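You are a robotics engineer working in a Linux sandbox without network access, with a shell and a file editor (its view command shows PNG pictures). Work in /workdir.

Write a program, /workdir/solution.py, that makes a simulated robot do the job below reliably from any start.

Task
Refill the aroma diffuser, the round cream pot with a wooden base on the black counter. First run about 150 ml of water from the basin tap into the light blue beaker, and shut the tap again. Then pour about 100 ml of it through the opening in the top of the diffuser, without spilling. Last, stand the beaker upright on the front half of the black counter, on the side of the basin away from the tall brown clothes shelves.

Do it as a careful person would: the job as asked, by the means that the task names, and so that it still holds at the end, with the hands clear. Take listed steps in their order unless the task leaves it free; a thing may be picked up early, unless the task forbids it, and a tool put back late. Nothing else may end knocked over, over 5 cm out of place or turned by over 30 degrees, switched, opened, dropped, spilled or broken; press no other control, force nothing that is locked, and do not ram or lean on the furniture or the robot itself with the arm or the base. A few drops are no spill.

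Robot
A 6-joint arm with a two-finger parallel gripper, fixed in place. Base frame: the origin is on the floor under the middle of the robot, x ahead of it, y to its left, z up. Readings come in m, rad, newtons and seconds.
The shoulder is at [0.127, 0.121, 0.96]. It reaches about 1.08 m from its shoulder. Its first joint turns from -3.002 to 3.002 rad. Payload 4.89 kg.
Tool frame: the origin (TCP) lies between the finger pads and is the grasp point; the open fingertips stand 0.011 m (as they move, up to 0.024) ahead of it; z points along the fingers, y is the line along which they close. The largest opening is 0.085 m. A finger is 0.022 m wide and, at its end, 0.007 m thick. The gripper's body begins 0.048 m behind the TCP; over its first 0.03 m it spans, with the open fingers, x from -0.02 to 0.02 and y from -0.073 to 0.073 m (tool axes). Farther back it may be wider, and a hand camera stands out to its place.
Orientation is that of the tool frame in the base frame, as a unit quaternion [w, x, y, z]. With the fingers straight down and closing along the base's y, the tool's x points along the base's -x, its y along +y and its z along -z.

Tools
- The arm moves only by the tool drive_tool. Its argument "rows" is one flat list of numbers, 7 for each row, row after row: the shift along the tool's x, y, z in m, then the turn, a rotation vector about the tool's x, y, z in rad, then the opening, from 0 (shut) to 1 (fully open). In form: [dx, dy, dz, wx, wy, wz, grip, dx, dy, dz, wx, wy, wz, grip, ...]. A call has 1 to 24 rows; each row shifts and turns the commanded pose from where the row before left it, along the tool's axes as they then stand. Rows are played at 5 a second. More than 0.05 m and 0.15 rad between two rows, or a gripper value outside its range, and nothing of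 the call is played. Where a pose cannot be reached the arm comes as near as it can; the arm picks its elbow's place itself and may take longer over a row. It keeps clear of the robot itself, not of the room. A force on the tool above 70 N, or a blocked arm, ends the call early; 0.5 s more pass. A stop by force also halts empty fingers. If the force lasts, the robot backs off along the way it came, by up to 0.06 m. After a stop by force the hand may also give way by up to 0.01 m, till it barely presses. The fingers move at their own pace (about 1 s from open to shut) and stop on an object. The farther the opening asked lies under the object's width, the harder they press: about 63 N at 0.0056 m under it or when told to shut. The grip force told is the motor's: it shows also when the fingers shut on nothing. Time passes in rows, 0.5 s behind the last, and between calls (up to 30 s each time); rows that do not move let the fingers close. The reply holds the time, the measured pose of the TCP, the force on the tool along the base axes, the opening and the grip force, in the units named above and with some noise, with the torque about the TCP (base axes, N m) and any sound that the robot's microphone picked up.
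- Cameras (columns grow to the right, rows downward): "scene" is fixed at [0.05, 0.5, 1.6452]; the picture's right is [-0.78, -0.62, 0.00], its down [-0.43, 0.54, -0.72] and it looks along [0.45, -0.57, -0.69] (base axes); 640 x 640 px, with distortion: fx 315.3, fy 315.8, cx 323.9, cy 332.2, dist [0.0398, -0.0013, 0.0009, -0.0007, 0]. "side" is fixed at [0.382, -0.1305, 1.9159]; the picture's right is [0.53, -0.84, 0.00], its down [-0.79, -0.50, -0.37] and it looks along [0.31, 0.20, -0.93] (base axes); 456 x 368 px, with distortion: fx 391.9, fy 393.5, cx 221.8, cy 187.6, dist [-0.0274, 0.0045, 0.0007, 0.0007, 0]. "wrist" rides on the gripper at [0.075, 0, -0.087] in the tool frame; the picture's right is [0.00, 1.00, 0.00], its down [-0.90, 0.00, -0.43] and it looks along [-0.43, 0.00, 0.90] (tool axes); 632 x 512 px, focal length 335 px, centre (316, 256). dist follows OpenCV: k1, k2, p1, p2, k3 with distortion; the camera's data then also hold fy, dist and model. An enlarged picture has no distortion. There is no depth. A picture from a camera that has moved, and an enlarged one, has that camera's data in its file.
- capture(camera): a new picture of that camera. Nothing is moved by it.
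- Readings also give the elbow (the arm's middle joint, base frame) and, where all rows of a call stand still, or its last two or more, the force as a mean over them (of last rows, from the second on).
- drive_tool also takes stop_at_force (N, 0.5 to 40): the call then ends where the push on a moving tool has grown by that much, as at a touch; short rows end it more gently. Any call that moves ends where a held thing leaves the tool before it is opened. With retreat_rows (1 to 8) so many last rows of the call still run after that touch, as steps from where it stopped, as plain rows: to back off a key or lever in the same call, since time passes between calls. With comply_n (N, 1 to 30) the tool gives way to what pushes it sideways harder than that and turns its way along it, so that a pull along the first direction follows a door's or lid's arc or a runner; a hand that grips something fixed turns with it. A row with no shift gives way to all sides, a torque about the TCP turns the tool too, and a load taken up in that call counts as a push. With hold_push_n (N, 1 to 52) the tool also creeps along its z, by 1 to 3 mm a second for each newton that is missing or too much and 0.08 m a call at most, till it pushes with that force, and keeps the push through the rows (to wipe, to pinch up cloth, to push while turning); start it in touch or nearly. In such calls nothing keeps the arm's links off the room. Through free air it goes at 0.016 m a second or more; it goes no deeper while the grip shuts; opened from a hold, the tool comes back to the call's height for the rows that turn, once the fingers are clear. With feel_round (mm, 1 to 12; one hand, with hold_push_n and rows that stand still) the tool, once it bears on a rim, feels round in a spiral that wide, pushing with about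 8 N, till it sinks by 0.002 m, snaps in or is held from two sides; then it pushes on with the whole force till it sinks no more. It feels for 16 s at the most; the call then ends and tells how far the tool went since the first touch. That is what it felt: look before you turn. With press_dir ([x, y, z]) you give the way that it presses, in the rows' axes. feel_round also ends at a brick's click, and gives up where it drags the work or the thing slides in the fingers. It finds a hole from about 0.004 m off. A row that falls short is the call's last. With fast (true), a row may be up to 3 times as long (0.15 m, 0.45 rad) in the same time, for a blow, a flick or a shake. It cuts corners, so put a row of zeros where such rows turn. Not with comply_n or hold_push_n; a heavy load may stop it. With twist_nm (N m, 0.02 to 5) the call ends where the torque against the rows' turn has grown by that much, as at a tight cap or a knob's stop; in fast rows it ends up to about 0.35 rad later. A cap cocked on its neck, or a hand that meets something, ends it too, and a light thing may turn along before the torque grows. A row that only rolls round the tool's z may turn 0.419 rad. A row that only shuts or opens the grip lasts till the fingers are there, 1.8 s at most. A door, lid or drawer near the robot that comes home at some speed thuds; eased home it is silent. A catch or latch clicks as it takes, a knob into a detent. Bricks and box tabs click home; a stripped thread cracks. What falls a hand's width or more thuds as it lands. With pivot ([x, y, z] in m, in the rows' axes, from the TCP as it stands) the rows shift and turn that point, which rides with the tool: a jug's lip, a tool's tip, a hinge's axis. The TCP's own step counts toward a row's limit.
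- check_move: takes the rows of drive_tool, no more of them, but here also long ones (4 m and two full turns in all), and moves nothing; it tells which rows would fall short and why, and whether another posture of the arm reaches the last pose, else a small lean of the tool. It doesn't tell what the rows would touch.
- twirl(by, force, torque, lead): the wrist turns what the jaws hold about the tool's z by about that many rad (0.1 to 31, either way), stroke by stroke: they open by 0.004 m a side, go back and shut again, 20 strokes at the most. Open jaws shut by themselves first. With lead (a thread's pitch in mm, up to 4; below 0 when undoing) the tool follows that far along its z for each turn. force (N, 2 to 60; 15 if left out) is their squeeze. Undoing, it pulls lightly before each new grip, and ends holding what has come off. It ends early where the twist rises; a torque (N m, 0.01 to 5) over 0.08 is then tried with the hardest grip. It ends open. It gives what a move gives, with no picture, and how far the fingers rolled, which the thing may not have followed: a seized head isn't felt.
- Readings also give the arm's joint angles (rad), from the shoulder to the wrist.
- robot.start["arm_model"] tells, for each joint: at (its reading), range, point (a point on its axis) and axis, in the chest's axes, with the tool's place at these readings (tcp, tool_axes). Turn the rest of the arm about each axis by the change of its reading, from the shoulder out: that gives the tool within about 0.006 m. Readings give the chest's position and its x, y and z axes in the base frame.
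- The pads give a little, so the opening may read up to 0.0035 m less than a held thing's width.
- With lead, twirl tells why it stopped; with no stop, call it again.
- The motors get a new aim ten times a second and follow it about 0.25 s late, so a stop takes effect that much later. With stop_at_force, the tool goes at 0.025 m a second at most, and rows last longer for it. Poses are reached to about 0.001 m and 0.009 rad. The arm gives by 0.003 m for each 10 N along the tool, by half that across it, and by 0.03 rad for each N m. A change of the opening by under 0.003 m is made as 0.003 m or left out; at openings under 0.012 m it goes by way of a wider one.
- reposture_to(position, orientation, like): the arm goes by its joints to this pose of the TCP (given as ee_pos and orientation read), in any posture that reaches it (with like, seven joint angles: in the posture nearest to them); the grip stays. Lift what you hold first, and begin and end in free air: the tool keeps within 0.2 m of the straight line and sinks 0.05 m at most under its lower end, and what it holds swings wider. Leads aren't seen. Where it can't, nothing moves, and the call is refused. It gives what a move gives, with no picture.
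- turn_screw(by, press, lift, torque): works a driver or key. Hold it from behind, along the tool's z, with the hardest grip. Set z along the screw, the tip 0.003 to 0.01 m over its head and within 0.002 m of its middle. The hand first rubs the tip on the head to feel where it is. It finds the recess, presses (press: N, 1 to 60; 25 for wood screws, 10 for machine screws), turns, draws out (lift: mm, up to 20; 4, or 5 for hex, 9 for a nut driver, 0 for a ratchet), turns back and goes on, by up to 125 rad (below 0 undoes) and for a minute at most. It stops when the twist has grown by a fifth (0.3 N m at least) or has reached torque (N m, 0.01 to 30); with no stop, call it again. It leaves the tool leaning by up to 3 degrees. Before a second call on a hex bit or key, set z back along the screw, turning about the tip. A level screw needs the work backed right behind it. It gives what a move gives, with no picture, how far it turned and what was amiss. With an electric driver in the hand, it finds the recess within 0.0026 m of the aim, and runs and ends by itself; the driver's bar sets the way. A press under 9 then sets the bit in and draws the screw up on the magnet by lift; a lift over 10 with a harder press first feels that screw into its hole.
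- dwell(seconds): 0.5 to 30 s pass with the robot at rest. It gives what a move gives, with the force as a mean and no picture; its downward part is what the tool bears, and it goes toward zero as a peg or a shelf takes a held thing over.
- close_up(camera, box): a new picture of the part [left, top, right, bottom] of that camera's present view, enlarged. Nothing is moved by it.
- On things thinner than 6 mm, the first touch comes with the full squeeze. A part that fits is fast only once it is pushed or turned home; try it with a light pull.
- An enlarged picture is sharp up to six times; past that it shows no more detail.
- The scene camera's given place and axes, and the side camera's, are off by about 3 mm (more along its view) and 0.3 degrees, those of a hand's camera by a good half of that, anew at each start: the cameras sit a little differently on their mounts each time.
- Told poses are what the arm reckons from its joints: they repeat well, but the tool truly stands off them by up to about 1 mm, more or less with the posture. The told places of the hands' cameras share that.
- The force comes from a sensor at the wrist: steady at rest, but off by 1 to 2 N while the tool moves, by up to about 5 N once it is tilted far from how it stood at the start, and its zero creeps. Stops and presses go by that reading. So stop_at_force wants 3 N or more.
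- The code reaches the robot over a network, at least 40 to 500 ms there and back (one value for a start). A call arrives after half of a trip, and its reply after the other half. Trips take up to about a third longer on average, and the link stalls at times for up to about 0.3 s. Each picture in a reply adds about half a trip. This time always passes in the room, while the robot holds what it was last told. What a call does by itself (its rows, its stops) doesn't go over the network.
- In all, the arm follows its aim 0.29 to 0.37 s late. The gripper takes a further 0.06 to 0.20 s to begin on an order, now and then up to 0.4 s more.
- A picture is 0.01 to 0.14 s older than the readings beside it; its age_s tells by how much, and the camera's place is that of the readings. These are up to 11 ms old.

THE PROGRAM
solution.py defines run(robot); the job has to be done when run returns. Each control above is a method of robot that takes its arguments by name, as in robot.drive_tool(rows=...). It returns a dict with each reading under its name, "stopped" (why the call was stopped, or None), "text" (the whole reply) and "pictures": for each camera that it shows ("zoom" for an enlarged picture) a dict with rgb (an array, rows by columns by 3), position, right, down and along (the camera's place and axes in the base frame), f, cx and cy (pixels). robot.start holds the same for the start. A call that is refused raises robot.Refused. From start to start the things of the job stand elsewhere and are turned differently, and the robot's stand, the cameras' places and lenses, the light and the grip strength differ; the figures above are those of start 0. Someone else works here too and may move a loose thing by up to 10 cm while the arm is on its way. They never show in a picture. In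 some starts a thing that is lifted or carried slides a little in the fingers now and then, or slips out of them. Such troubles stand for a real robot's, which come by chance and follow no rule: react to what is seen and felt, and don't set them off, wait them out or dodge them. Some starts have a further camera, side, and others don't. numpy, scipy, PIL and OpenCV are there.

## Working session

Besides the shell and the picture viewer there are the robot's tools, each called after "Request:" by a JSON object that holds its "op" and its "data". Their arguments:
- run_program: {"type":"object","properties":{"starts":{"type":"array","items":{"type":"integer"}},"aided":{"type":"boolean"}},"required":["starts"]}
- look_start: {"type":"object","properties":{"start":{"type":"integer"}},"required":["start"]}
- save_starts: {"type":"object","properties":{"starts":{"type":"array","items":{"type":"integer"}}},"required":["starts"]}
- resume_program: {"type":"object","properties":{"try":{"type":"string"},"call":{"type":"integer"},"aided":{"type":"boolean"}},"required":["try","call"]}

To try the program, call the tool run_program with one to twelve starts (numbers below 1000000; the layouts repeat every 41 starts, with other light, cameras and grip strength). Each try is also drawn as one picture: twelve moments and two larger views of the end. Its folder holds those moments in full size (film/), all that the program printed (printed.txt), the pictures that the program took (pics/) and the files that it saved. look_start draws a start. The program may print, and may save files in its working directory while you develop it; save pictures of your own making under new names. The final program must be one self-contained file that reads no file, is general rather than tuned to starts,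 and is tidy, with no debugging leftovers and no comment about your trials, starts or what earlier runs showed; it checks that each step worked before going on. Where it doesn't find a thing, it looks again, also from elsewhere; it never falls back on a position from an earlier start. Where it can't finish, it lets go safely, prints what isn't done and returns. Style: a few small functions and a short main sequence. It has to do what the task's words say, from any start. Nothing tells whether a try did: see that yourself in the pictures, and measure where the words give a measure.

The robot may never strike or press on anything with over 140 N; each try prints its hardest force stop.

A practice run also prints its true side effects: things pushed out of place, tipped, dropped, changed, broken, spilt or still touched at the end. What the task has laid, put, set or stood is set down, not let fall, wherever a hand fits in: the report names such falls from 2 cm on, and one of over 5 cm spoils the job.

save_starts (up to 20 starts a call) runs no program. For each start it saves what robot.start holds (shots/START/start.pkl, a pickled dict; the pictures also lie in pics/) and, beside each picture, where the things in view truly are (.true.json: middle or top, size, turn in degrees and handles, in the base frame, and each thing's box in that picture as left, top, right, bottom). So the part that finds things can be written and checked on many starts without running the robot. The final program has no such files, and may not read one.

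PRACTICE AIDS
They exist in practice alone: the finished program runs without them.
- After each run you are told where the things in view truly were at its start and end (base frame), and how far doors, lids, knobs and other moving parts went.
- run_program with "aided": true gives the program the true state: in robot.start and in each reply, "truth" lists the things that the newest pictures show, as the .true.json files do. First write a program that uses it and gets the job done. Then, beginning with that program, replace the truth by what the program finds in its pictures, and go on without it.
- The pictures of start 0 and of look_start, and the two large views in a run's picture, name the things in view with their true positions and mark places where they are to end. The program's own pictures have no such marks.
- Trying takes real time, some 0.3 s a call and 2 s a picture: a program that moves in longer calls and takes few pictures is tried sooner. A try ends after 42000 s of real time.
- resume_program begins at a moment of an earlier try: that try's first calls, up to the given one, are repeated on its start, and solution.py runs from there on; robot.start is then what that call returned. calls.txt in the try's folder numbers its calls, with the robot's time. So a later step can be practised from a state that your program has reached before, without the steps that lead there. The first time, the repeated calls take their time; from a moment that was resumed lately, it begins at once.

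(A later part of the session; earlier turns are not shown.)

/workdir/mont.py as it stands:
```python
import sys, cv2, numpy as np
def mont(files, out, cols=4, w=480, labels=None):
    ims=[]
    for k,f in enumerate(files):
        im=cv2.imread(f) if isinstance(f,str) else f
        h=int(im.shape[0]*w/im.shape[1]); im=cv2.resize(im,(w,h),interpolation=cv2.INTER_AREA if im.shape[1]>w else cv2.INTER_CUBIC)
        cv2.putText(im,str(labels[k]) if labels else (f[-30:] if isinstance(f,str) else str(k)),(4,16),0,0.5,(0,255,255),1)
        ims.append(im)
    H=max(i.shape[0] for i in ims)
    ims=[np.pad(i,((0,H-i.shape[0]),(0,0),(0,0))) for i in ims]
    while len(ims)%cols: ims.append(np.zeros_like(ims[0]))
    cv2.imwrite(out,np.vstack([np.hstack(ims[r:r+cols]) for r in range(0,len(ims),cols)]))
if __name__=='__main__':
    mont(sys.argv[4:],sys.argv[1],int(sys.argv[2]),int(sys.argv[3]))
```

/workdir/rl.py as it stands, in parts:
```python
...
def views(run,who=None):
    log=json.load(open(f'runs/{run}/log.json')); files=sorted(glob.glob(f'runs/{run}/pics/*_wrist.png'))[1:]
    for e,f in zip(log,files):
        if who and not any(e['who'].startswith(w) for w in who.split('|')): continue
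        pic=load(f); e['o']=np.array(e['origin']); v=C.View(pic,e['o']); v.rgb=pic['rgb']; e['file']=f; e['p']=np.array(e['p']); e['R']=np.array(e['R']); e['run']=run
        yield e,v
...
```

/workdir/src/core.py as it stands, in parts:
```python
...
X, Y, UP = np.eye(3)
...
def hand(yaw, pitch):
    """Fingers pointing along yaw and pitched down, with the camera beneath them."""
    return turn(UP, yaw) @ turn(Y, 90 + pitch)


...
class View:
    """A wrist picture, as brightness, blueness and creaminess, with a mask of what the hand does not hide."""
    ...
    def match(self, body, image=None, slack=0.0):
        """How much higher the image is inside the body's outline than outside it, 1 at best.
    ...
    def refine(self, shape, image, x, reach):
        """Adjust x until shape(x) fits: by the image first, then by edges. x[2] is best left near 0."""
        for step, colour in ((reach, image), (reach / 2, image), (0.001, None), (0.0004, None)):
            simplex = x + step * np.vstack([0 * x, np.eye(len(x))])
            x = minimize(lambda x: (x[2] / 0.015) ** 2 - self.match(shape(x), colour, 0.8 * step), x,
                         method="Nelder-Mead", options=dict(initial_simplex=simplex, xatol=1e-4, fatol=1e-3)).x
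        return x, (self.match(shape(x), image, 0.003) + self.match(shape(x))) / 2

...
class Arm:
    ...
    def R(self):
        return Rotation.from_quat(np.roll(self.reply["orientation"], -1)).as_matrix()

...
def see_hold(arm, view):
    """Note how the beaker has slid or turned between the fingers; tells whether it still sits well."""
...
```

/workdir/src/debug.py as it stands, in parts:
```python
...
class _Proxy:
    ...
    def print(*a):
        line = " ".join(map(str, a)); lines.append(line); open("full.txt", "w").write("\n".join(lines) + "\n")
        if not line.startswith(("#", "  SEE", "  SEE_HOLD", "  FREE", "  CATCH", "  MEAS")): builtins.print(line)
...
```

```bash
cd /workdir && cat -n src/core.py | sed -n 360,720p
```

```text
   360	        p = arm.beaker + 0.2 * UP + 0.012 * R[..., 0]
   361	        best = choose(arm.clearance(p[:, None], R[:, None]), abs(YAWS) * 1e-4)
   362	        arm.travel(p[best], R[best])
   363	        view = arm.look()
   364	        seen = view.locate(BEAKER, view.blue, *near(arm.beaker, 0.016), 0.6)
   365	        if seen is not None and np.linalg.norm(seen - arm.beaker) < 0.015:
   366	            break
   367	    else:
   368	        raise Trouble("the beaker was not seen from above")
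   369	    foot = view.best + COUNTER * UP
   370	    view.free *= view.covered(lathe([(0.031, BEAKER_HEIGHT)]) + foot)
   371	    levels = np.arange(0.01, 0.1, 0.00025)
   372	    scores = [view.match(lathe([(np.interp(h, *BEAKER_INSIDE), h)]) + foot, -view.blue) for h in levels]
   373	    arm.level_log = levels[np.argmax(scores)], max(scores)
   374	    arm.beaker, arm.water = seen, water_held(level=levels[np.argmax(scores)]) if max(scores) > 0.45 else 0.0
   375	    return arm.water
   376	
   377	
   378	def see_hold(arm, view):
   379	    """Note how the beaker has slid or turned between the fingers; tells whether it still sits well."""
   380	    pitch = arm.held[0]
   381	
   382	    def hold(x):
   383	        turned = pitch + 2000 * x[2]
   384	        return turned, (x[[0, 1, 3]] - GRASP_HEIGHT * UP) @ hand(0, turned)
   385	    guesses = np.mgrid[-0.008:0.009:0.008, 0:1, -0.004:0.005:0.002, -0.024:0.025:0.006].reshape(4, -1).T
   386	    x = view.fit(lambda x: arm.held_body(*hold(x)), view.blue, guesses, 0.006, 0.53)
   387	    if x is not None:
   388	        arm.held = hold(x * [1, 0, 1, 1])
   389	    return x is not None and x[3] > -0.013 and 26 < arm.held[0] < 64
   390	
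   391	
   392	def check_hold(arm):
   393	    view = arm.look()
   394	    if not see_hold(arm, view):
   395	        raise Trouble("the beaker has slid too far in the fingers")
   396	    return view
   397	
   398	
   399	# ---------------------------------------------------------------- handling the beaker
   400	
   401	def grasp_room(arm, feet, pitch):
   402	    """The room for grasping at each of these places, from each of YAWS."""
   403	    R = hand(YAWS, pitch)
   404	    return arm.clearance(grasp_way(feet[..., None, :], R), R[:, None], mind_beaker=False)
   405	
   406	
   407	def pick_up(arm, pitch):
   408	    """Take the beaker by its upper wall, looking again on the way in case it has been moved."""
   409	    arm.opening = 1.0
   410	    for _ in range(5):
   411	        if arm.beaker is None:
   412	            survey(arm)
   413	        planned = arm.beaker
   414	        R = hand(YAWS[choose(grasp_room(arm, planned, pitch), abs(YAWS) * 1e-4)], pitch)
   415	        arm.travel(grasp_way(planned, R)[0], R)
   416	        view = arm.look()
   417	        arm.beaker = view.locate(BEAKER, view.blue, *near(planned, 0.032), 0.55)
   418	        if arm.beaker is None or np.linalg.norm(arm.beaker - planned) > 0.012:
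   419	            continue
   420	        standoff, _, grasp, _ = grasp_way(arm.beaker, R)
   421	        arm.move((standoff, R), (grasp, R), step=0.02)
   422	        view = arm.look()
   423	        seen = view.locate(BEAKER, view.blue, *near(arm.beaker, 0), 0.4)
   424	        if seen is not None and np.linalg.norm(seen - arm.beaker) < 0.006 and 0.064 < arm.grip(0.7) < 0.074:
   425	            arm.held, arm.beaker = (pitch, (seen - arm.p) @ arm.R * [1, 0, 1]), None
   426	            arm.move((grasp + 0.15 * UP, R), step=0.02)
   427	            check_hold(arm)
   428	            return
   429	        arm.grip(1.0)
   430	        arm.move((standoff, R), step=0.02)
   431	        arm.beaker = None
   432	    raise Trouble("the beaker could not be grasped")
   433	
   434	
   435	def free_spot(arm, pitches):
   436	    """A clear place on the front half of the counter where the hand has room at these pitches."""
   437	    spots = grid(*GOAL, 0.02)
   438	    room = np.min([grasp_room(arm, spots, pitch).max(-1) for pitch in pitches], 0)
   439	    room = np.minimum(room, np.linalg.norm(spots - arm.diffuser, axis=1) - 0.1)
   440	    for point in arm.clutter:
   441	        room = np.minimum(room, np.linalg.norm(spots - point, axis=1) - 0.032)
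   442	    return spots[choose(room, 0.02 * np.linalg.norm(spots[:, :2] - np.mean(GOAL, 0), axis=1))]
   443	
   444	
   445	def put_down(arm, spot):
   446	    """Lower the beaker until the counter bears it, let go, and see that it stands."""
   447	    yaw = YAWS[choose(grasp_room(arm, spot, arm.held[0]), abs(YAWS) * 1e-4)]
   448	    arm.travel(*arm.holding(spot + 0.15 * UP, hand(yaw, arm.held[0])))
   449	    arm.move(arm.holding(spot + 0.03 * UP, hand(yaw, arm.held[0])), step=0.02)
   450	    see_hold(arm, arm.look())
   451	    R = hand(yaw, arm.held[0])
   452	    arm.move(arm.holding(spot + 0.015 * UP, R), step=0.01)
   453	    if not arm.move(arm.holding(spot - 0.015 * UP, R), step=0.004, stop_at_force=4):
   454	        raise Trouble("the counter was not felt under the beaker")
   455	    arm.held = None
   456	    arm.grip(1.0)
   457	    arm.move((grasp_way(spot, R)[0], R), step=0.02)
   458	    view = arm.look()
   459	    arm.beaker = view.locate(BEAKER, view.blue, *near(spot, 0.016), 0.55)
   460	    if arm.beaker is None:
   461	        raise Trouble("the beaker is not standing where it was put")
   462	
   463	
   464	# ---------------------------------------------------------------- the tap
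   465	
   466	def swung(p, angle):
   467	    """Where a point of the lever gets to when the lever is lifted by this angle."""
   468	    return LEVER_PIVOT + (p - LEVER_PIVOT) @ turn(Y, angle).T
   469	
   470	
   471	def elevation(p):
   472	    return np.degrees(np.arctan2(p[2] - LEVER_PIVOT[2], LEVER_PIVOT[0] - p[0]))
   473	
   474	
   475	def see_lever(arm):
   476	    """How far the lever is lifted from where it was first seen, by the flat dark end of its rod."""
   477	    view, end = arm.look(), LEVER_TIP + lathe([(0.0065, 0), (0.0055, 0), (0.003, 0)]) @ turn(Y, 90)
   478	
   479	    def likeness(angle, aside):
   480	        disc = swung(end, angle) + aside * Y
   481	        return view.match(disc, -view.bright, 0.001) - 2 * view.at(view.bright, disc[len(disc) // 3:]).std()
   482	    angle, aside = max(itertools.product(np.arange(-2, 16, 0.25), np.arange(-0.007, 0.008, 0.001)),
   483	                       key=lambda guess: likeness(*guess))
   484	    arm.lever_log = np.array([aside, angle / 1000]), likeness(angle, aside)
   485	    if likeness(angle, aside) < 0.2:
   486	        raise Trouble("the tap's lever is not seen")
   487	    if arm.lever_shut is None:
   488	        arm.lever_shut = angle
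   489	    return angle - arm.lever_shut
   490	
   491	
   492	def swing_lever(arm, now, goal):
   493	    """Pinch the lever and swing it, making up for what the arm gives; a goal of 0 presses it home."""
   494	    standoff = arm.p, arm.R
   495	    arm.move((swung(LEVER_GRIP, now), hand(0, TAP_PITCH + now)), step=0.02)
   496	    if 0.008 < arm.grip(0.0) < 0.02:
   497	        start, change = arm.p, (goal or -1) - now
   498	        for _ in range(5):
   499	            arm.move((swung(start, change), hand(0, TAP_PITCH + now + change)), step=0.003, stop_at_force=40)
   500	            if (goal - now - elevation(arm.p) + elevation(start)) * np.sign(change) < 0.2:
   501	                break
   502	    arm.grip(0.5)
   503	    arm.move(standoff, step=0.02)
   504	
   505	
   506	def set_tap(arm, angle):
   507	    """Bring the lever to this angle, and see that it is there."""
   508	    R = hand(0, TAP_PITCH)
   509	    arm.opening, arm.tap_open = 0.5, True
   510	    arm.travel(LEVER_GRIP - 0.1 * R[:, 2], R)
   511	    arm.move((LEVER_GRIP - 0.07 * R[:, 2], R))
   512	    for _ in range(4):
   513	        now = see_lever(arm)
   514	        if abs(now - angle) < 1 if angle else now < 0.8:
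   515	            arm.tap_open = angle > 0
   516	            arm.move((LEVER_GRIP - 0.1 * R[:, 2], R))
   517	            return
   518	        swing_lever(arm, now, angle)
   519	    raise Trouble("the tap's lever does not go where it should")
   520	
   521	
   522	def await_water(arm, amount):
   523	    """Stay in the stream for this amount. The force sensor creeps, so the tap's rated flow counts too."""
   524	    entered, times, weights, left, flow = arm.reply["clock"], [], [], np.inf, TAP_FLOW
   525	    while left > 2 and flow > 2:
   526	        reply = arm.robot.dwell(seconds=1)
   527	        times.append(reply["clock"] - entered)
   528	        weights.append(-reply["mean force"][2] / 0.00981)
   529	        if times[-1] > 6:
   530	            weighed = np.polyfit(times, weights, 1)[0]
   531	            flow = weighed if abs(weighed - TAP_FLOW) > 3 else (weighed + 4 * TAP_FLOW) / 5
   532	        left = amount / max(flow, 2) - times[-1] - 1.7
   533	    arm.fill_log = np.polyfit(times, weights, 1)[0], times, weights, left
   534	    time.sleep(np.clip(left, 0, 2))
   535	
   536	
   537	def catch_water(arm, amount):
   538	    """Bring the beaker down into the basin, hold it in the stream, and lift it out again."""
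   539	    def pose(back, up):
   540	        return arm.holding(UNDER_TAP - back * X + up * UP, hand(0, arm.held[0]))
   541	    arm.travel(*pose(0.11, 0.15))
   542	    check_hold(arm)
   543	    way_out = pose(0.07, 0), pose(0.11, 0.15)
   544	    try:
   545	        arm.move(way_out[0])
   546	        check_hold(arm)
   547	        arm.water = None
   548	        arm.move(pose(0.07, 0), pose(0, 0), step=0.02)
   549	        await_water(arm, amount)
   550	    finally:
   551	        arm.move(*way_out, step=0.02)
   552	    see_hold(arm, arm.look())
   553	
   554	
   555	# ---------------------------------------------------------------- pouring
   556	
   557	def pour_poses(arm, hold, heading, swing, tilts):
   558	    """Tool poses that tip the beaker toward heading, with its lip kept low over the diffuser's opening."""
   559	    past, t = 0.008, np.radians(tilts)
   560	    above = 0.008 + np.minimum((DIFFUSER_MOUTH + past) * np.tan(np.radians(87) - t), BEAKER_HEIGHT * np.cos(t))
   561	    lip = arm.diffuser + past * turn(UP, heading) @ X + (DIFFUSER_HEIGHT + above)[:, None] * UP
   562	    tipped = turn(UP, heading) @ turn(Y, tilts)
   563	    R = tipped @ hand(swing, hold[0])
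   564	    return lip - tipped @ [BEAKER_RADIUS, 0, BEAKER_HEIGHT] - R @ hold[1], R
   565	
   566	
   567	def pour_room(arm, hold):
   568	    """All ways of pouring as (heading, swing of the hand from it), with the room that each has."""
   569	    ways = np.array(list(itertools.product(range(-120, 121, 15), range(-45, 46, 15))), float)
   570	    p, R = pour_poses(arm, hold, ways[:, :1], ways[:, 1:], np.arange(0.0, 81, 10))
   571	    return ways, arm.clearance(p, R, mind_beaker=False)
   572	
   573	
   574	def pouring_pitch(arm):
   575	    """The pitch of grasp that has room both for taking the beaker and for pouring."""
   576	    pitches = np.array([35, 45, 55])
   577	    room = [min(grasp_room(arm, arm.beaker, pitch).max(),
   578	                pour_room(arm, (pitch, -GRASP_HEIGHT * UP @ hand(0, pitch)))[1].max()) for pitch in pitches]
   579	    return pitches[choose(room, pitches * 1e-4)]
   580	
   581	
   582	def sight_diffuser(arm, reach):
   583	    """Look past the held beaker for the diffuser, within this reach of where it stood."""
   584	    view = check_hold(arm)
   585	    view.free *= 1 - cv2.dilate(view.covered(arm.held_body(*arm.held)), np.ones((15, 15)))
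   586	    return view.locate(DIFFUSER, view.cream, *near(arm.diffuser, reach), 0.45 if reach else 0.33)
   587	
   588	
   589	def refind_diffuser(arm):
   590	    """Stand back with the held beaker and look for the diffuser beside it, from one side after another."""
   591	    for bearing, aside in itertools.product((45, 0, 75), (-28, 28)):
   592	        R = hand(bearing - aside, arm.held[0])
   593	        p = arm.diffuser + 0.27 * UP - 0.33 * turn(UP, bearing) @ X + 0.113 * turn(UP, bearing - aside) @ X
   594	        if arm.clearance(p[None], R[None]) > 0.015:
   595	            arm.travel(p, R)
   596	            seen = sight_diffuser(arm, 0.112)
   597	            if seen is not None:
   598	                return seen
   599	    raise Trouble("the diffuser was not found again")
   600	
   601	
   602	def aim(arm):
   603	    """Bring the beaker over the diffuser, wherever that is now; tells the way of pouring."""
   604	    moved = np.inf
   605	    for _ in range(4):
   606	        ways, room = pour_room(arm, arm.held)
   607	        way = ways[choose(room, abs(ways.sum(1)) * 3e-5 + abs(ways[:, 1]) * 1e-4)]
   608	        p, R = pour_poses(arm, arm.held, *way, np.zeros(1))
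   609	        arm.travel(p[0] + 0.02 * UP, R[0])
   610	        seen = sight_diffuser(arm, 0)
   611	        if seen is not None and np.linalg.norm(seen - arm.diffuser) < 0.012:
   612	            arm.diffuser = seen
   613	            return way
   614	        if moved < 0.015:                             # hard to make out from here, but seen in place from beside
   615	            return way
   616	        seen = refind_diffuser(arm)
   617	        moved = np.linalg.norm(seen - arm.diffuser)
   618	        arm.diffuser = (seen + arm.diffuser) / 2 if moved < 0.015 else seen
   619	    raise Trouble("the diffuser is not under the beaker")
   620	
   621	
   622	def tip(arm, way, to_keep):
   623	    """Tip the beaker and right it in one brisk sweep, since a slow pour dribbles."""
   624	    tilts = np.arange(45, 80.1, 0.5)
   625	    lagging = 8 + 0.28 * to_keep                      # water that has no time to run out
   626	    end = np.interp(lagging - to_keep, [-water_held(tilt) for tilt in tilts], tilts)
   627	    arm.pour_log = *way, end
   628	    pour = np.r_[np.linspace(42, end, round((end - 42) / 3) + 1)[1:], [end] * 4, np.linspace(end, 42, 6)[1:]]
   629	    arm.water = None
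   630	    for sweep in (np.linspace(0, 42, 11), pour, np.linspace(35, 0, 6)):
   631	        arm.move(*zip(*pour_poses(arm, arm.held, *way, sweep)), step=0.045)
   632	        see_hold(arm, arm.look())
   633	    arm.move((arm.p + 0.02 * UP, arm.R))
   634	
   635	
   636	# ---------------------------------------------------------------- the job
   637	
   638	def draw_water(arm):
   639	    """Run the tap, catch the water, stand the beaker and shut the tap; tells how much the beaker holds."""
   640	    missing = TO_DRAW - measure_water(arm)
   641	    if missing > 20:
   642	        survey(arm)
   643	        spot = free_spot(arm, (TAP_PITCH, 35))
   644	        set_tap(arm, TAP_ANGLE)
   645	        pick_up(arm, TAP_PITCH)
   646	        catch_water(arm, missing)
   647	        put_down(arm, spot)
   648	        set_tap(arm, 0)
   649	        if measure_water(arm) < TO_DRAW - 20:
   650	            raise Trouble("there is too little water in the beaker")
   651	    return arm.water
   652	
   653	
   654	def pour_water(arm, to_keep):
   655	    """Pour into the diffuser all but this much, and stand the beaker on the counter."""
   656	    if measure_water(arm) > to_keep + 20:
   657	        pick_up(arm, pouring_pitch(arm))
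   658	        tip(arm, aim(arm), to_keep)
   659	        put_down(arm, free_spot(arm, [arm.held[0]]))
   660	        if measure_water(arm) > to_keep + 20:
   661	            raise Trouble("too little water was poured")
   662	
   663	
   664	def leave_beaker(arm):
   665	    """See from above that the beaker stands on the front half of the counter, and move it there if not."""
   666	    for _ in range(3):
   667	        survey(arm)
   668	        if (abs(arm.beaker[:2] - np.mean(GOAL, 0)) < np.ptp(GOAL, axis=0) / 2 + 0.008).all():
   669	            return
   670	        spot = free_spot(arm, [TAP_PITCH])
   671	        pick_up(arm, TAP_PITCH)
   672	        put_down(arm, spot)
   673	    raise Trouble("the beaker does not stay on the front half of the counter")
   674	
   675	
   676	def make_safe(arm):
   677	    """After a failed step: stand the beaker if it is still held, lift the open hand clear, and shut the tap."""
   678	    if arm.held:
   679	        put_down(arm, free_spot(arm, [arm.held[0]]))
   680	    arm.grip(1.0)
   681	    arm.move((arm.p - 0.04 * arm.R[:, 2], arm.R))
   682	    if arm.tap_open:
   683	        set_tap(arm, 0)
   684	
   685	
   686	def persist(step, arm, *args):
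   687	    """Do a step, and after a mishap make things safe and do it again."""
   688	    for attempt in range(6):
   689	        try:
   690	            if attempt:
   691	                make_safe(arm)
   692	            return step(arm, *args)
   693	        except Trouble as trouble:
   694	            print(f"{step.__name__}: {trouble}")
   695	    make_safe(arm)
   696	    raise Trouble("the step failed again and again")
   697	
   698	
   699	def run(robot):
   700	    arm = Arm(robot)
   701	    to_do = ["draw the water and shut the tap", "pour into the diffuser", "stand the beaker on the counter"]
   702	    try:
   703	        find_basin(arm)
   704	        drawn = persist(draw_water, arm)
   705	        to_do.pop(0)
   706	        persist(pour_water, arm, drawn - TO_POUR)
   707	        poured = drawn - arm.water
   708	        to_do.pop(0)
   709	        persist(leave_beaker, arm)
   710	        print(f"Done: drew {drawn:.0f} ml, poured {poured:.0f} ml and stood the beaker on the counter.")
   711	    except (Trouble, robot.Refused) as trouble:
   712	        print(f"Stopped, as {trouble}. Not done: {'; '.join(to_do)}.")
```

```bash
cd /workdir && cat src/debug.py; ls; ls runs | tail -30
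```

```text
# ======== development harness ========
import json, sys
_S = {"n": 0, "truth": {}, "arm": None, "log": []}
def _caller():
    f = sys._getframe(2); names = []
    while f and len(names) < 4:
        if f.f_code.co_name not in ("drive", "look", "<genexpr>", "<listcomp>", "wrapped"): names.append(f.f_code.co_name)
        f = f.f_back
    return "<".join(names[:3])
class _Proxy:
    def __init__(s, r): s.r, s.start, s.Refused = r, r.start, r.Refused; s.note(r.start)
    def note(s, rep):
        if "truth" in rep: _S["truth"] = {t["name"]: t for t in rep["truth"]}
    def capture(s, **k):
        rep = s.r.capture(**k); _S["n"] += 1; s.note(rep); a = _S["arm"]
        _S["log"].append(dict(n=_S["n"], who=_caller(), origin=list(a.origin), truth=_S["truth"], p=list(a.p), R=a.R.tolist(), held=a.held and [float(a.held[0]), list(a.held[1])]))
        json.dump(_S["log"], open("log.json", "w"))
        return rep
    def dwell(s, **k):
        rep = s.r.dwell(**k); _S["n"] += 1; return rep
    def drive_tool(s, **k):
        rep = s.r.drive_tool(**k); _S["n"] += 1; a = _S["arm"]
        print(f'#{_S["n"]} {_caller()} rows {len(k["rows"])//7} p {np.round(rep["ee_pos"]-a.origin,4)} F {rep["ft_force"]} w {rep["grip_width"]} {rep["gripper_force"]} t {rep["clock"]}', rep["stopped"] or "", [l for l in rep["text"].split("\n") if "sound" in l or "heard" in l] or "")
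        return rep
_init = Arm.__init__
def _init2(s, r): _init(s, r); _S["arm"] = s
Arm.__init__ = _init2
_locate = View.locate
def _locate2(s, body, image, *a, **k):
    out = _locate(s, body, image, *a, **k); o = _S["arm"].origin
    name = "water beaker" if body is BEAKER else "aroma diffuser" if body is DIFFUSER else "black basin top"
    t = _S["truth"].get(name); err = None
    if t and out is not None:
        err = np.round(1000 * ((out + o)[:2] - (np.array(t["centre"][:2]) if "centre" in t else np.array(t["top"][:2]) + [0.118, -0.4333])), 1)
    print(f'  SEE #{_S["n"]} {sys._getframe(1).f_code.co_name} {name[6:]} {None if out is None else np.round(out[:2],4)} z {1000*s.best[2]:.1f} q {s.quality:.2f} err {err}')
    return out
View.locate = _locate2
def _wrap(name, after):
    f = globals()[name]
    def wrapped(arm, *a, **k):
        out = f(arm, *a, **k); print(f'  {name.upper()} #{_S["n"]}', after(arm, a, out)); return out
    globals()[name] = wrapped
def _held(arm, a, ok):
    view = a[0]
    t = _S["truth"].get("water beaker"); up = arm.R @ (UP @ hand(0, arm.held[0])); mid = arm.p + arm.origin + arm.R @ arm.held[1] + 0.055 * up
    return f'pitch {arm.held[0]:.1f} foot {np.round(hand(0, arm.held[0]) @ arm.held[1] * 1000, 1)} q {view.quality:.2f} tilt {np.degrees(np.arccos(min(up[2], 1))):.1f}', t and (np.round(1000 * (mid - t["centre"]), 1), t["tilt"])
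_wrap("see_hold", _held)
_wrap("measure_water", lambda arm, a, out: (round(float(out), 1), np.round(getattr(arm, "level_log", 0), 4).tolist()))
_wrap("see_lever", lambda arm, a, out: (round(float(out), 2), np.round(arm.lever_log[0] * 1000, 1).tolist(), round(float(arm.lever_log[1]), 2), _S["truth"].get("basin tap lever", {}).get("now")))
_wrap("catch_water", lambda arm, a, out: [np.round(v, 1) for v in arm.fill_log])
_wrap("tip", lambda arm, a, out: (round(float(a[1])), np.round(arm.pour_log, 1), round(float(arm.held[0]), 1)))
_wrap("free_spot", lambda arm, a, out: (np.round(out, 3), len(arm.clutter)))
_run = run
def run(robot):
    import builtins
    global print
    lines, short = [], []
    def print(*a):
        line = " ".join(map(str, a)); lines.append(line); open("full.txt", "w").write("\n".join(lines) + "\n")
        if not line.startswith(("#", "  SEE", "  SEE_HOLD", "  FREE", "  CATCH", "  MEAS")): builtins.print(line)
    _run(_Proxy(robot))
ex1.py
ex2.py
ex3.py
ex4.py
ex5.py
ex6.py
ex7.py
ex8.py
flow.py
geo.py
hand.py
jit.py
lib.py
margins.py
meas.py
mock.py
mont.py
pics
plan0.py
plan1.py
plan2.py
prof.py
rl.py
runs
shots
solution.py
src
start0
t1.py
t2.py
t3.py
t4.py
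t5.py
t6.py
t7.py
t8.py
t9.py
view
wall.py
011_start2
012_start1
012_start11
012_start2
013_start2
014_start2
015_start12
015_start13
015_start20
015_start29
015_start3
015_start36
015_start4
015_start5
015_start6
015_start7
015_start8
015_start9
016_start14
016_start15
016_start16
016_start17
016_start18
016_start19
016_start21
016_start22
016_start23
016_start24
016_start25
016_start6
```

```bash
cd /workdir && cat t8.py rl.py mock.py jit.py margins.py; nproc
```

```text
from rl import *
import os,time
from multiprocessing import Pool
class Rb: start={}
class A(C.Arm):
    p=None; R=None
def one(d):
    run=os.path.basename(d); out=[]
    for e,v in views(run,'check_hold'):
        t=e['truth'].get('water beaker')
        if not t: continue
        a=A(Rb); a.p=e['p']; a.R=e['R']; a.held=(e['held'][0],np.array(e['held'][1])); a.look=lambda:v; t0=time.time()
        try: C.see_hold(a,v)
        except C.Trouble: pass
        up=a.R@(C.UP@C.hand(0,a.held[0])); mid=a.p+e['o']+a.R@a.held[1]+0.055*up
        out.append((run,e['n'],round(a.held[0],1),(C.hand(0,a.held[0])@a.held[1]*1000).round(1),round(v.quality,2),(1000*(mid-t['centre'])).round(1),round(np.degrees(np.arccos(min(up[2],1))),1),t['tilt'],round(time.time()-t0,2)))
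    return out
if __name__=='__main__':
    for KK in (1000,2000,4000):
        C.KK=KK
        with Pool(4) as P: R=sum(P.map(one,sorted(sum([glob.glob(f'runs/{a}_start*') for a in sys.argv[1:]],[]))),[])
        E=np.array([r[5] for r in R]); dt=np.array([r[6]-r[7] for r in R])
        print(KK,len(R),'rms',np.sqrt((E**2).mean(0)).round(2),'tilt',dt.mean().round(2),dt.std().round(2),'qmin',min(r[4] for r in R),'t',np.mean([r[-1] for r in R]))
        for r in R:
            if abs(r[5]).max()>4.5 or abs(r[6]-r[7])>1.4 or r[4]<0.62 or r[7]>2: print('  ',*r)
"""Load the logged wrist views of a run."""
import sys,glob,json; sys.path.insert(0,'src')
import numpy as np,cv2, core as C
from geo import load
from mont import mont
def views(run,who=None):
    log=json.load(open(f'runs/{run}/log.json')); files=sorted(glob.glob(f'runs/{run}/pics/*_wrist.png'))[1:]
    for e,f in zip(log,files):
        if who and not any(e['who'].startswith(w) for w in who.split('|')): continue
        pic=load(f); e['o']=np.array(e['origin']); v=C.View(pic,e['o']); v.rgb=pic['rgb']; e['file']=f; e['p']=np.array(e['p']); e['R']=np.array(e['R']); e['run']=run
        yield e,v
def draw(v,bodies,box=None,k=2,gamma=0.7):
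    box=box or (0,0,632,512); box=[int(b) for b in box]
    pad=200; src=np.pad(v.rgb,((pad,pad),(pad,pad),(0,0)))
    im=cv2.resize(src[box[1]+pad:box[3]+pad,box[0]+pad:box[2]+pad,::-1],None,fx=k,fy=k,interpolation=cv2.INTER_CUBIC); im=(255*(im/255.)**gamma).astype(np.uint8)
    for j,b in enumerate(bodies):
        h=v.hull(b); h=np.vstack([h,h[:1]]); run=np.r_[0,np.cumsum(np.linalg.norm(np.diff(h,axis=0),axis=1))]
        for s in np.linspace(0,run[-1],50):
            u=[np.interp(s,run,c) for c in h.T]; cv2.circle(im,(int((u[0]+.5-box[0])*k),int((u[1]+.5-box[1])*k)),1,[(0,0,255),(0,255,0),(0,255,255),(255,0,255)][j%4],-1)
    return im
def tpos(e,name):
    t=e['truth'].get(name); return None if t is None else np.array([*t['centre'][:2],0.9])-e['o']
"""Kinematic mock: tests the planning of src/core.py with stubbed vision."""
import sys,time,pickle,importlib,traceback; sys.path.insert(0,'src')
import numpy as np, core as C
from scipy.spatial.transform import Rotation as Rot
from wall import truth,offset
B0=np.array([0.778,-0.2233,0])
class Robot:
    Refused=KeyError
    def __init__(s,i,B,D,o):
        st=pickle.load(open(f'shots/{i}/start.pkl','rb')); s.p=np.array(st['ee_pos']); s.R=C.hand(0,90); s.w=0.085; s.t=0; s.B,s.D,s.o=B,D,o; s.held=None; s.start=s.rep(None); s.minc=9; s.q=None; s.jump=0
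    def rep(s,stop): return dict(ee_pos=list(s.p),orientation=list(np.roll(Rot.from_matrix(s.R).as_quat(),1)),grip_width=s.w,clock=s.t,stopped=stop,ft_force=[0,0,0],**{'mean force':[0,0,-s.t*0.085]})
    def drive_tool(s,rows,**k):
        stop=None; rows=np.reshape(rows,(-1,7)); assert len(rows)<=24
        for r in rows:
            assert np.linalg.norm(r[:3])<=0.05 and np.linalg.norm(r[3:6])<=0.15,r
            s.p=s.p+s.R@r[:3]; s.R=s.R@Rot.from_rotvec(r[3:6]).as_matrix(); s.t+=0.2
            q,_=C.posture(s.p,s.R)
            if s.q is not None: s.jump=max(s.jump,abs(q-s.q).max())
            s.q=q
            if not((q>C.JOINT_RANGE[0]-.05)&(q<C.JOINT_RANGE[1]+.05)).all(): print('   LIMIT',q.round(2),(s.p-s.o).round(3))
            if r[6]==0.7 and s.held is None: s.held=(s.B+s.o-s.p)@s.R
            if r[6]==1: s.held=None
            s.w={0:0.0137,0.7:0.0699}.get(r[6],r[6]*0.085)
            if s.held is not None:
                s.B=s.p+s.R@s.held-s.o
                if k.get('stop_at_force')==4 and s.B[2]<=0.9: stop='touch'; s.B[2]=0.9; break
        s.t+=0.75; return s.rep(stop)
    def dwell(s,seconds): s.t+=seconds+0.75; return s.rep(None)
class FakeView:
    bright='bright'; blue='blue'
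    def __init__(s,arm): s.arm=arm; s.free=np.ones((4,4))
    cream=0; best=np.zeros(3)
    def locate(s,body,im,lo,hi,least,step=0):
        r=s.arm.robot
        return (r.o-s.arm.origin+[0,0,.9]) if body is C.BASIN else r.B.copy() if body is C.BEAKER else r.D.copy()
    def clutter(s,*a): return np.zeros((0,3))
    def covered(s,b): return np.zeros((4,4))
    def match(s,*a): return 1
C.Arm.look=lambda s:FakeView(s)
C.see_hold=lambda arm,v:True
C.time=type('T',(),{'sleep':lambda s:0})
mw=C.measure_water
def fake_measure(arm):
    FakeView.blue=0
    if arm.water is not None: return arm.water
    mw(arm); arm.n=getattr(arm,'n',0)+1; arm.water=[150,50,50,50,50][arm.n-1]; return arm.water
C.measure_water=fake_measure
def fake_lever(arm):
    arm.k=getattr(arm,'k',-1)+1; return [0,5,5,0][arm.k%4]
C.see_lever=fake_lever
LOG=[]
ch=C.choose
def choose(room,cost,*a):
    k=ch(room,cost,*a); LOG.append((round(float(np.ravel(room)[k])*1000),sys._getframe(1).f_code.co_name+'<'+sys._getframe(2).f_code.co_name)); return k
C.choose=choose
ARMS=[]; ini=C.Arm.__init__
def init(s,r): ini(s,r); ARMS.append(s)
C.Arm.__init__=init
def one(i,jitter=None):
    th=truth(i); o=offset(i)+B0
    B,D=[np.array([*th[n]['centre'][:2],0.9])-o for n in('water beaker','aroma diffuser')]
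    if jitter is not None: B,D=jitter(B,D)
    r=Robot(i,B.copy(),D,o); LOG.clear(); t=time.time()
    try: C.run(r)
    except Exception as e: print('   FAIL',repr(e),[f.name for f in traceback.extract_tb(e.__traceback__)][2:])
    a=ARMS[-1]
    print(i,'B',B[:2].round(2),'D',D[:2].round(2),'end',r.B[:2].round(2),'pour',np.round(getattr(a,'pour_log',0),0),sorted(LOG)[:2],'t',round(r.t),'jump',round(r.jump,2),'cpu',round(time.time()-t,1))
if __name__=='__main__':
    for i in (map(int,sys.argv[1:]) if sys.argv[1:] else range(41)): one(i)
import mock as M, numpy as np, sys, io, contextlib
C=M.C
rng=np.random.default_rng(int(sys.argv[1])); which=sys.argv[2]
def ok(P,r):
    return -0.293+r*.8<P[0]<0.222-r and P[1]<0.615-r and (P[0]/(0.209+r))**2+(P[1]/(0.273+r))**2>1 and np.hypot(P[0]-.177,P[1]-.28)>r+.04
def jitter(B,D):
    while True:
        d=rng.uniform(0.04,0.1)*C.turn(C.UP,rng.uniform(0,360))@C.X
        b,dd=(B+d,D) if which=='B' else (B,D+d)
        if (ok(b,0.045) if which=='B' else ok(dd,0.07)) and np.linalg.norm(b-dd)>0.115: return b,dd
bad=0
for i in list(range(41))*2:
    f=io.StringIO()
    with contextlib.redirect_stdout(f): M.one(i,jitter)
    t=f.getvalue()
    if not t.startswith('Done'): bad+=1; print(t.split('\n')[0][:60],'|',t.strip().split('\n')[-1][:170])
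print('bad',bad)
import re,sys,glob,collections,numpy as np
Q=collections.defaultdict(list); big=[]
for d in sorted(sum([glob.glob(f'runs/{a}_start*') for a in sys.argv[1:]],[])):
    r=d[5:]
    for l in open(d+'/full.txt'):
        m=re.match(r'  SEE #(\d+) (\w+) (\w+( top)?) (None|\[.*?\]) z \S+ q (\S+) err (.*)',l)
        if m:
            Q[m[2]+' '+m[3]].append((float(m[6]),r,m[1],m[5]=='None'))
            if m[7]!='None' and m[2]!='find_basin' and max(abs(float(x)) for x in m[7].strip('[] \n').split())>5: big.append((r,l.strip()))
        m=re.match(r"  SEE_HOLD #(\d+) \('pitch (\S+) foot \[(.*?)\] q (\S+) tilt (\S+)', (.*)\)",l)
        if m:
            Q['hold'].append((float(m[4]),r,m[1],False)); f=[float(x) for x in m[3].split()]
            e=re.search(r'\[(.*?)\]',m[6]); e=max(abs(float(x)) for x in e[1].split(',')) if e else 0
            if e>5.5 or abs(f[2]+86)>9 or min(abs(float(m[2])-p) for p in (35,45,55))>4: big.append((r,l.strip()))
        m=re.match(r"  SEE_LEVER #(\d+) \((\S+), \[.*\], (\S+), ",l)
        if m: Q['lever'].append((float(m[3]),r,m[1],False))
        m=re.match(r"  MEASURE_WATER #(\d+) \((\S+), \[\S+, (\S+)\]",l)
        if m: Q['water'].append((float(m[3]),r,m[1],False))
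        m=re.match(r'#\d+ (\S+) rows.* F \[(.*?)\]',l)
        if m and 'lever' not in m[1] and np.linalg.norm([float(x) for x in m[2].split(',')])>6.5: big.append((r,l.strip()[:140]))
        if 'sound' in l or 'heard' in l: big.append((r,l.strip()[-140:]))
for k,v in Q.items(): print(k,len(v),'med',np.median([x[0] for x in v]).round(2),[(a,b.replace('start',''),c,'MISS' if d else '') for a,b,c,d in sorted(v)[:3]])
for b in big: print(*b)
2
```

```bash
cd /workdir && cp src/core.py src/core_016.py && cat > t10.py <<'E'
from rl import *
import os,time
from multiprocessing import Pool
class Rb: start={}
class A(C.Arm):
    p=None; R=None
N=4
def fit(self, shape, image, guesses, step, least):
    guesses = sorted(guesses, key=lambda x: -self.match(shape(x), image, 0.6 * step))
    fits=[self.refine(shape, image, x, step / 2) for x in guesses[:10]]
    self.fits=fits; self.shape=shape
    return None
C.View.fit=fit
def one(d):
    run=os.path.basename(d); out=[]
    for e,v in views(run):
        t=e['truth'].get('water beaker')
        if not t or not e['held']: continue
        a=A(Rb); a.p=e['p']; a.R=e['R']; a.held=(e['held'][0],np.array(e['held'][1])); t0=time.time()
        C.see_hold(a,v); res=[]
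        for x,q in v.fits:
            turned=a.held[0]+2000*x[2]; foot=(x[[0,1,3]]*[1,0,1]-C.GRASP_HEIGHT*C.UP)@C.hand(0,turned)
            up=a.R@(C.UP@C.hand(0,turned)); mid=a.p+e['o']+a.R@foot+0.055*up
            res.append((q,np.linalg.norm(1000*(mid-t['centre'])),np.degrees(np.arccos(min(up[2],1)))-t['tilt'],x[1]*1000))
        out.append((run,e['n'],e['who'],res,time.time()-t0))
    return out
if __name__=='__main__':
    with Pool(2) as P: R=sum(P.map(one,sorted(sum([glob.glob(f'runs/{a}_start*') for a in sys.argv[1:]],[]))),[])
    import pickle; pickle.dump(R,open('/tmp/holds.pkl','wb'))
    for n in (2,4,6,8,10):
        B=np.array([max(r[3][:n]) for r in R]); print(n,len(R),'q',B[:,0].mean().round(3),B[:,0].min().round(2),'err',B[:,1].mean().round(2),B[:,1].max().round(1),(B[:,1]>5).sum(),'tilt',abs(B[:,2]).mean().round(2),abs(B[:,2]).max().round(1))
    print(np.mean([r[-1] for r in R]))
    for r in R:
        if max(r[3][:4])[1]>5: print(r[:3],np.round(max(r[3][:4]),2),np.round(max(r[3]),2))
E
timeout 570 python3 t10.py 016
```

```text
2 148 q 0.794 0.5 err 2.43 14.0 4 tilt 0.45 1.9
4 148 q 0.797 0.6 err 2.34 8.0 2 tilt 0.44 2.0
6 148 q 0.798 0.6 err 2.34 8.1 2 tilt 0.44 1.6
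8 148 q 0.798 0.6 err 2.33 8.1 2 tilt 0.45 1.6
10 148 q 0.798 0.6 err 2.33 8.1 2 tilt 0.45 1.6
1.121361026892791
('016_start23', 79, 'put_down<pour_water<persist') [ 0.61  8.03 -1.97 -1.09] [ 0.61  8.11 -1.57 -1.09]
('016_start6', 88, 'check_hold<sight_diffuser<refind_diffuser') [ 0.75  5.4  -0.35  2.05] [ 0.75  5.4  -0.35  2.05]
```

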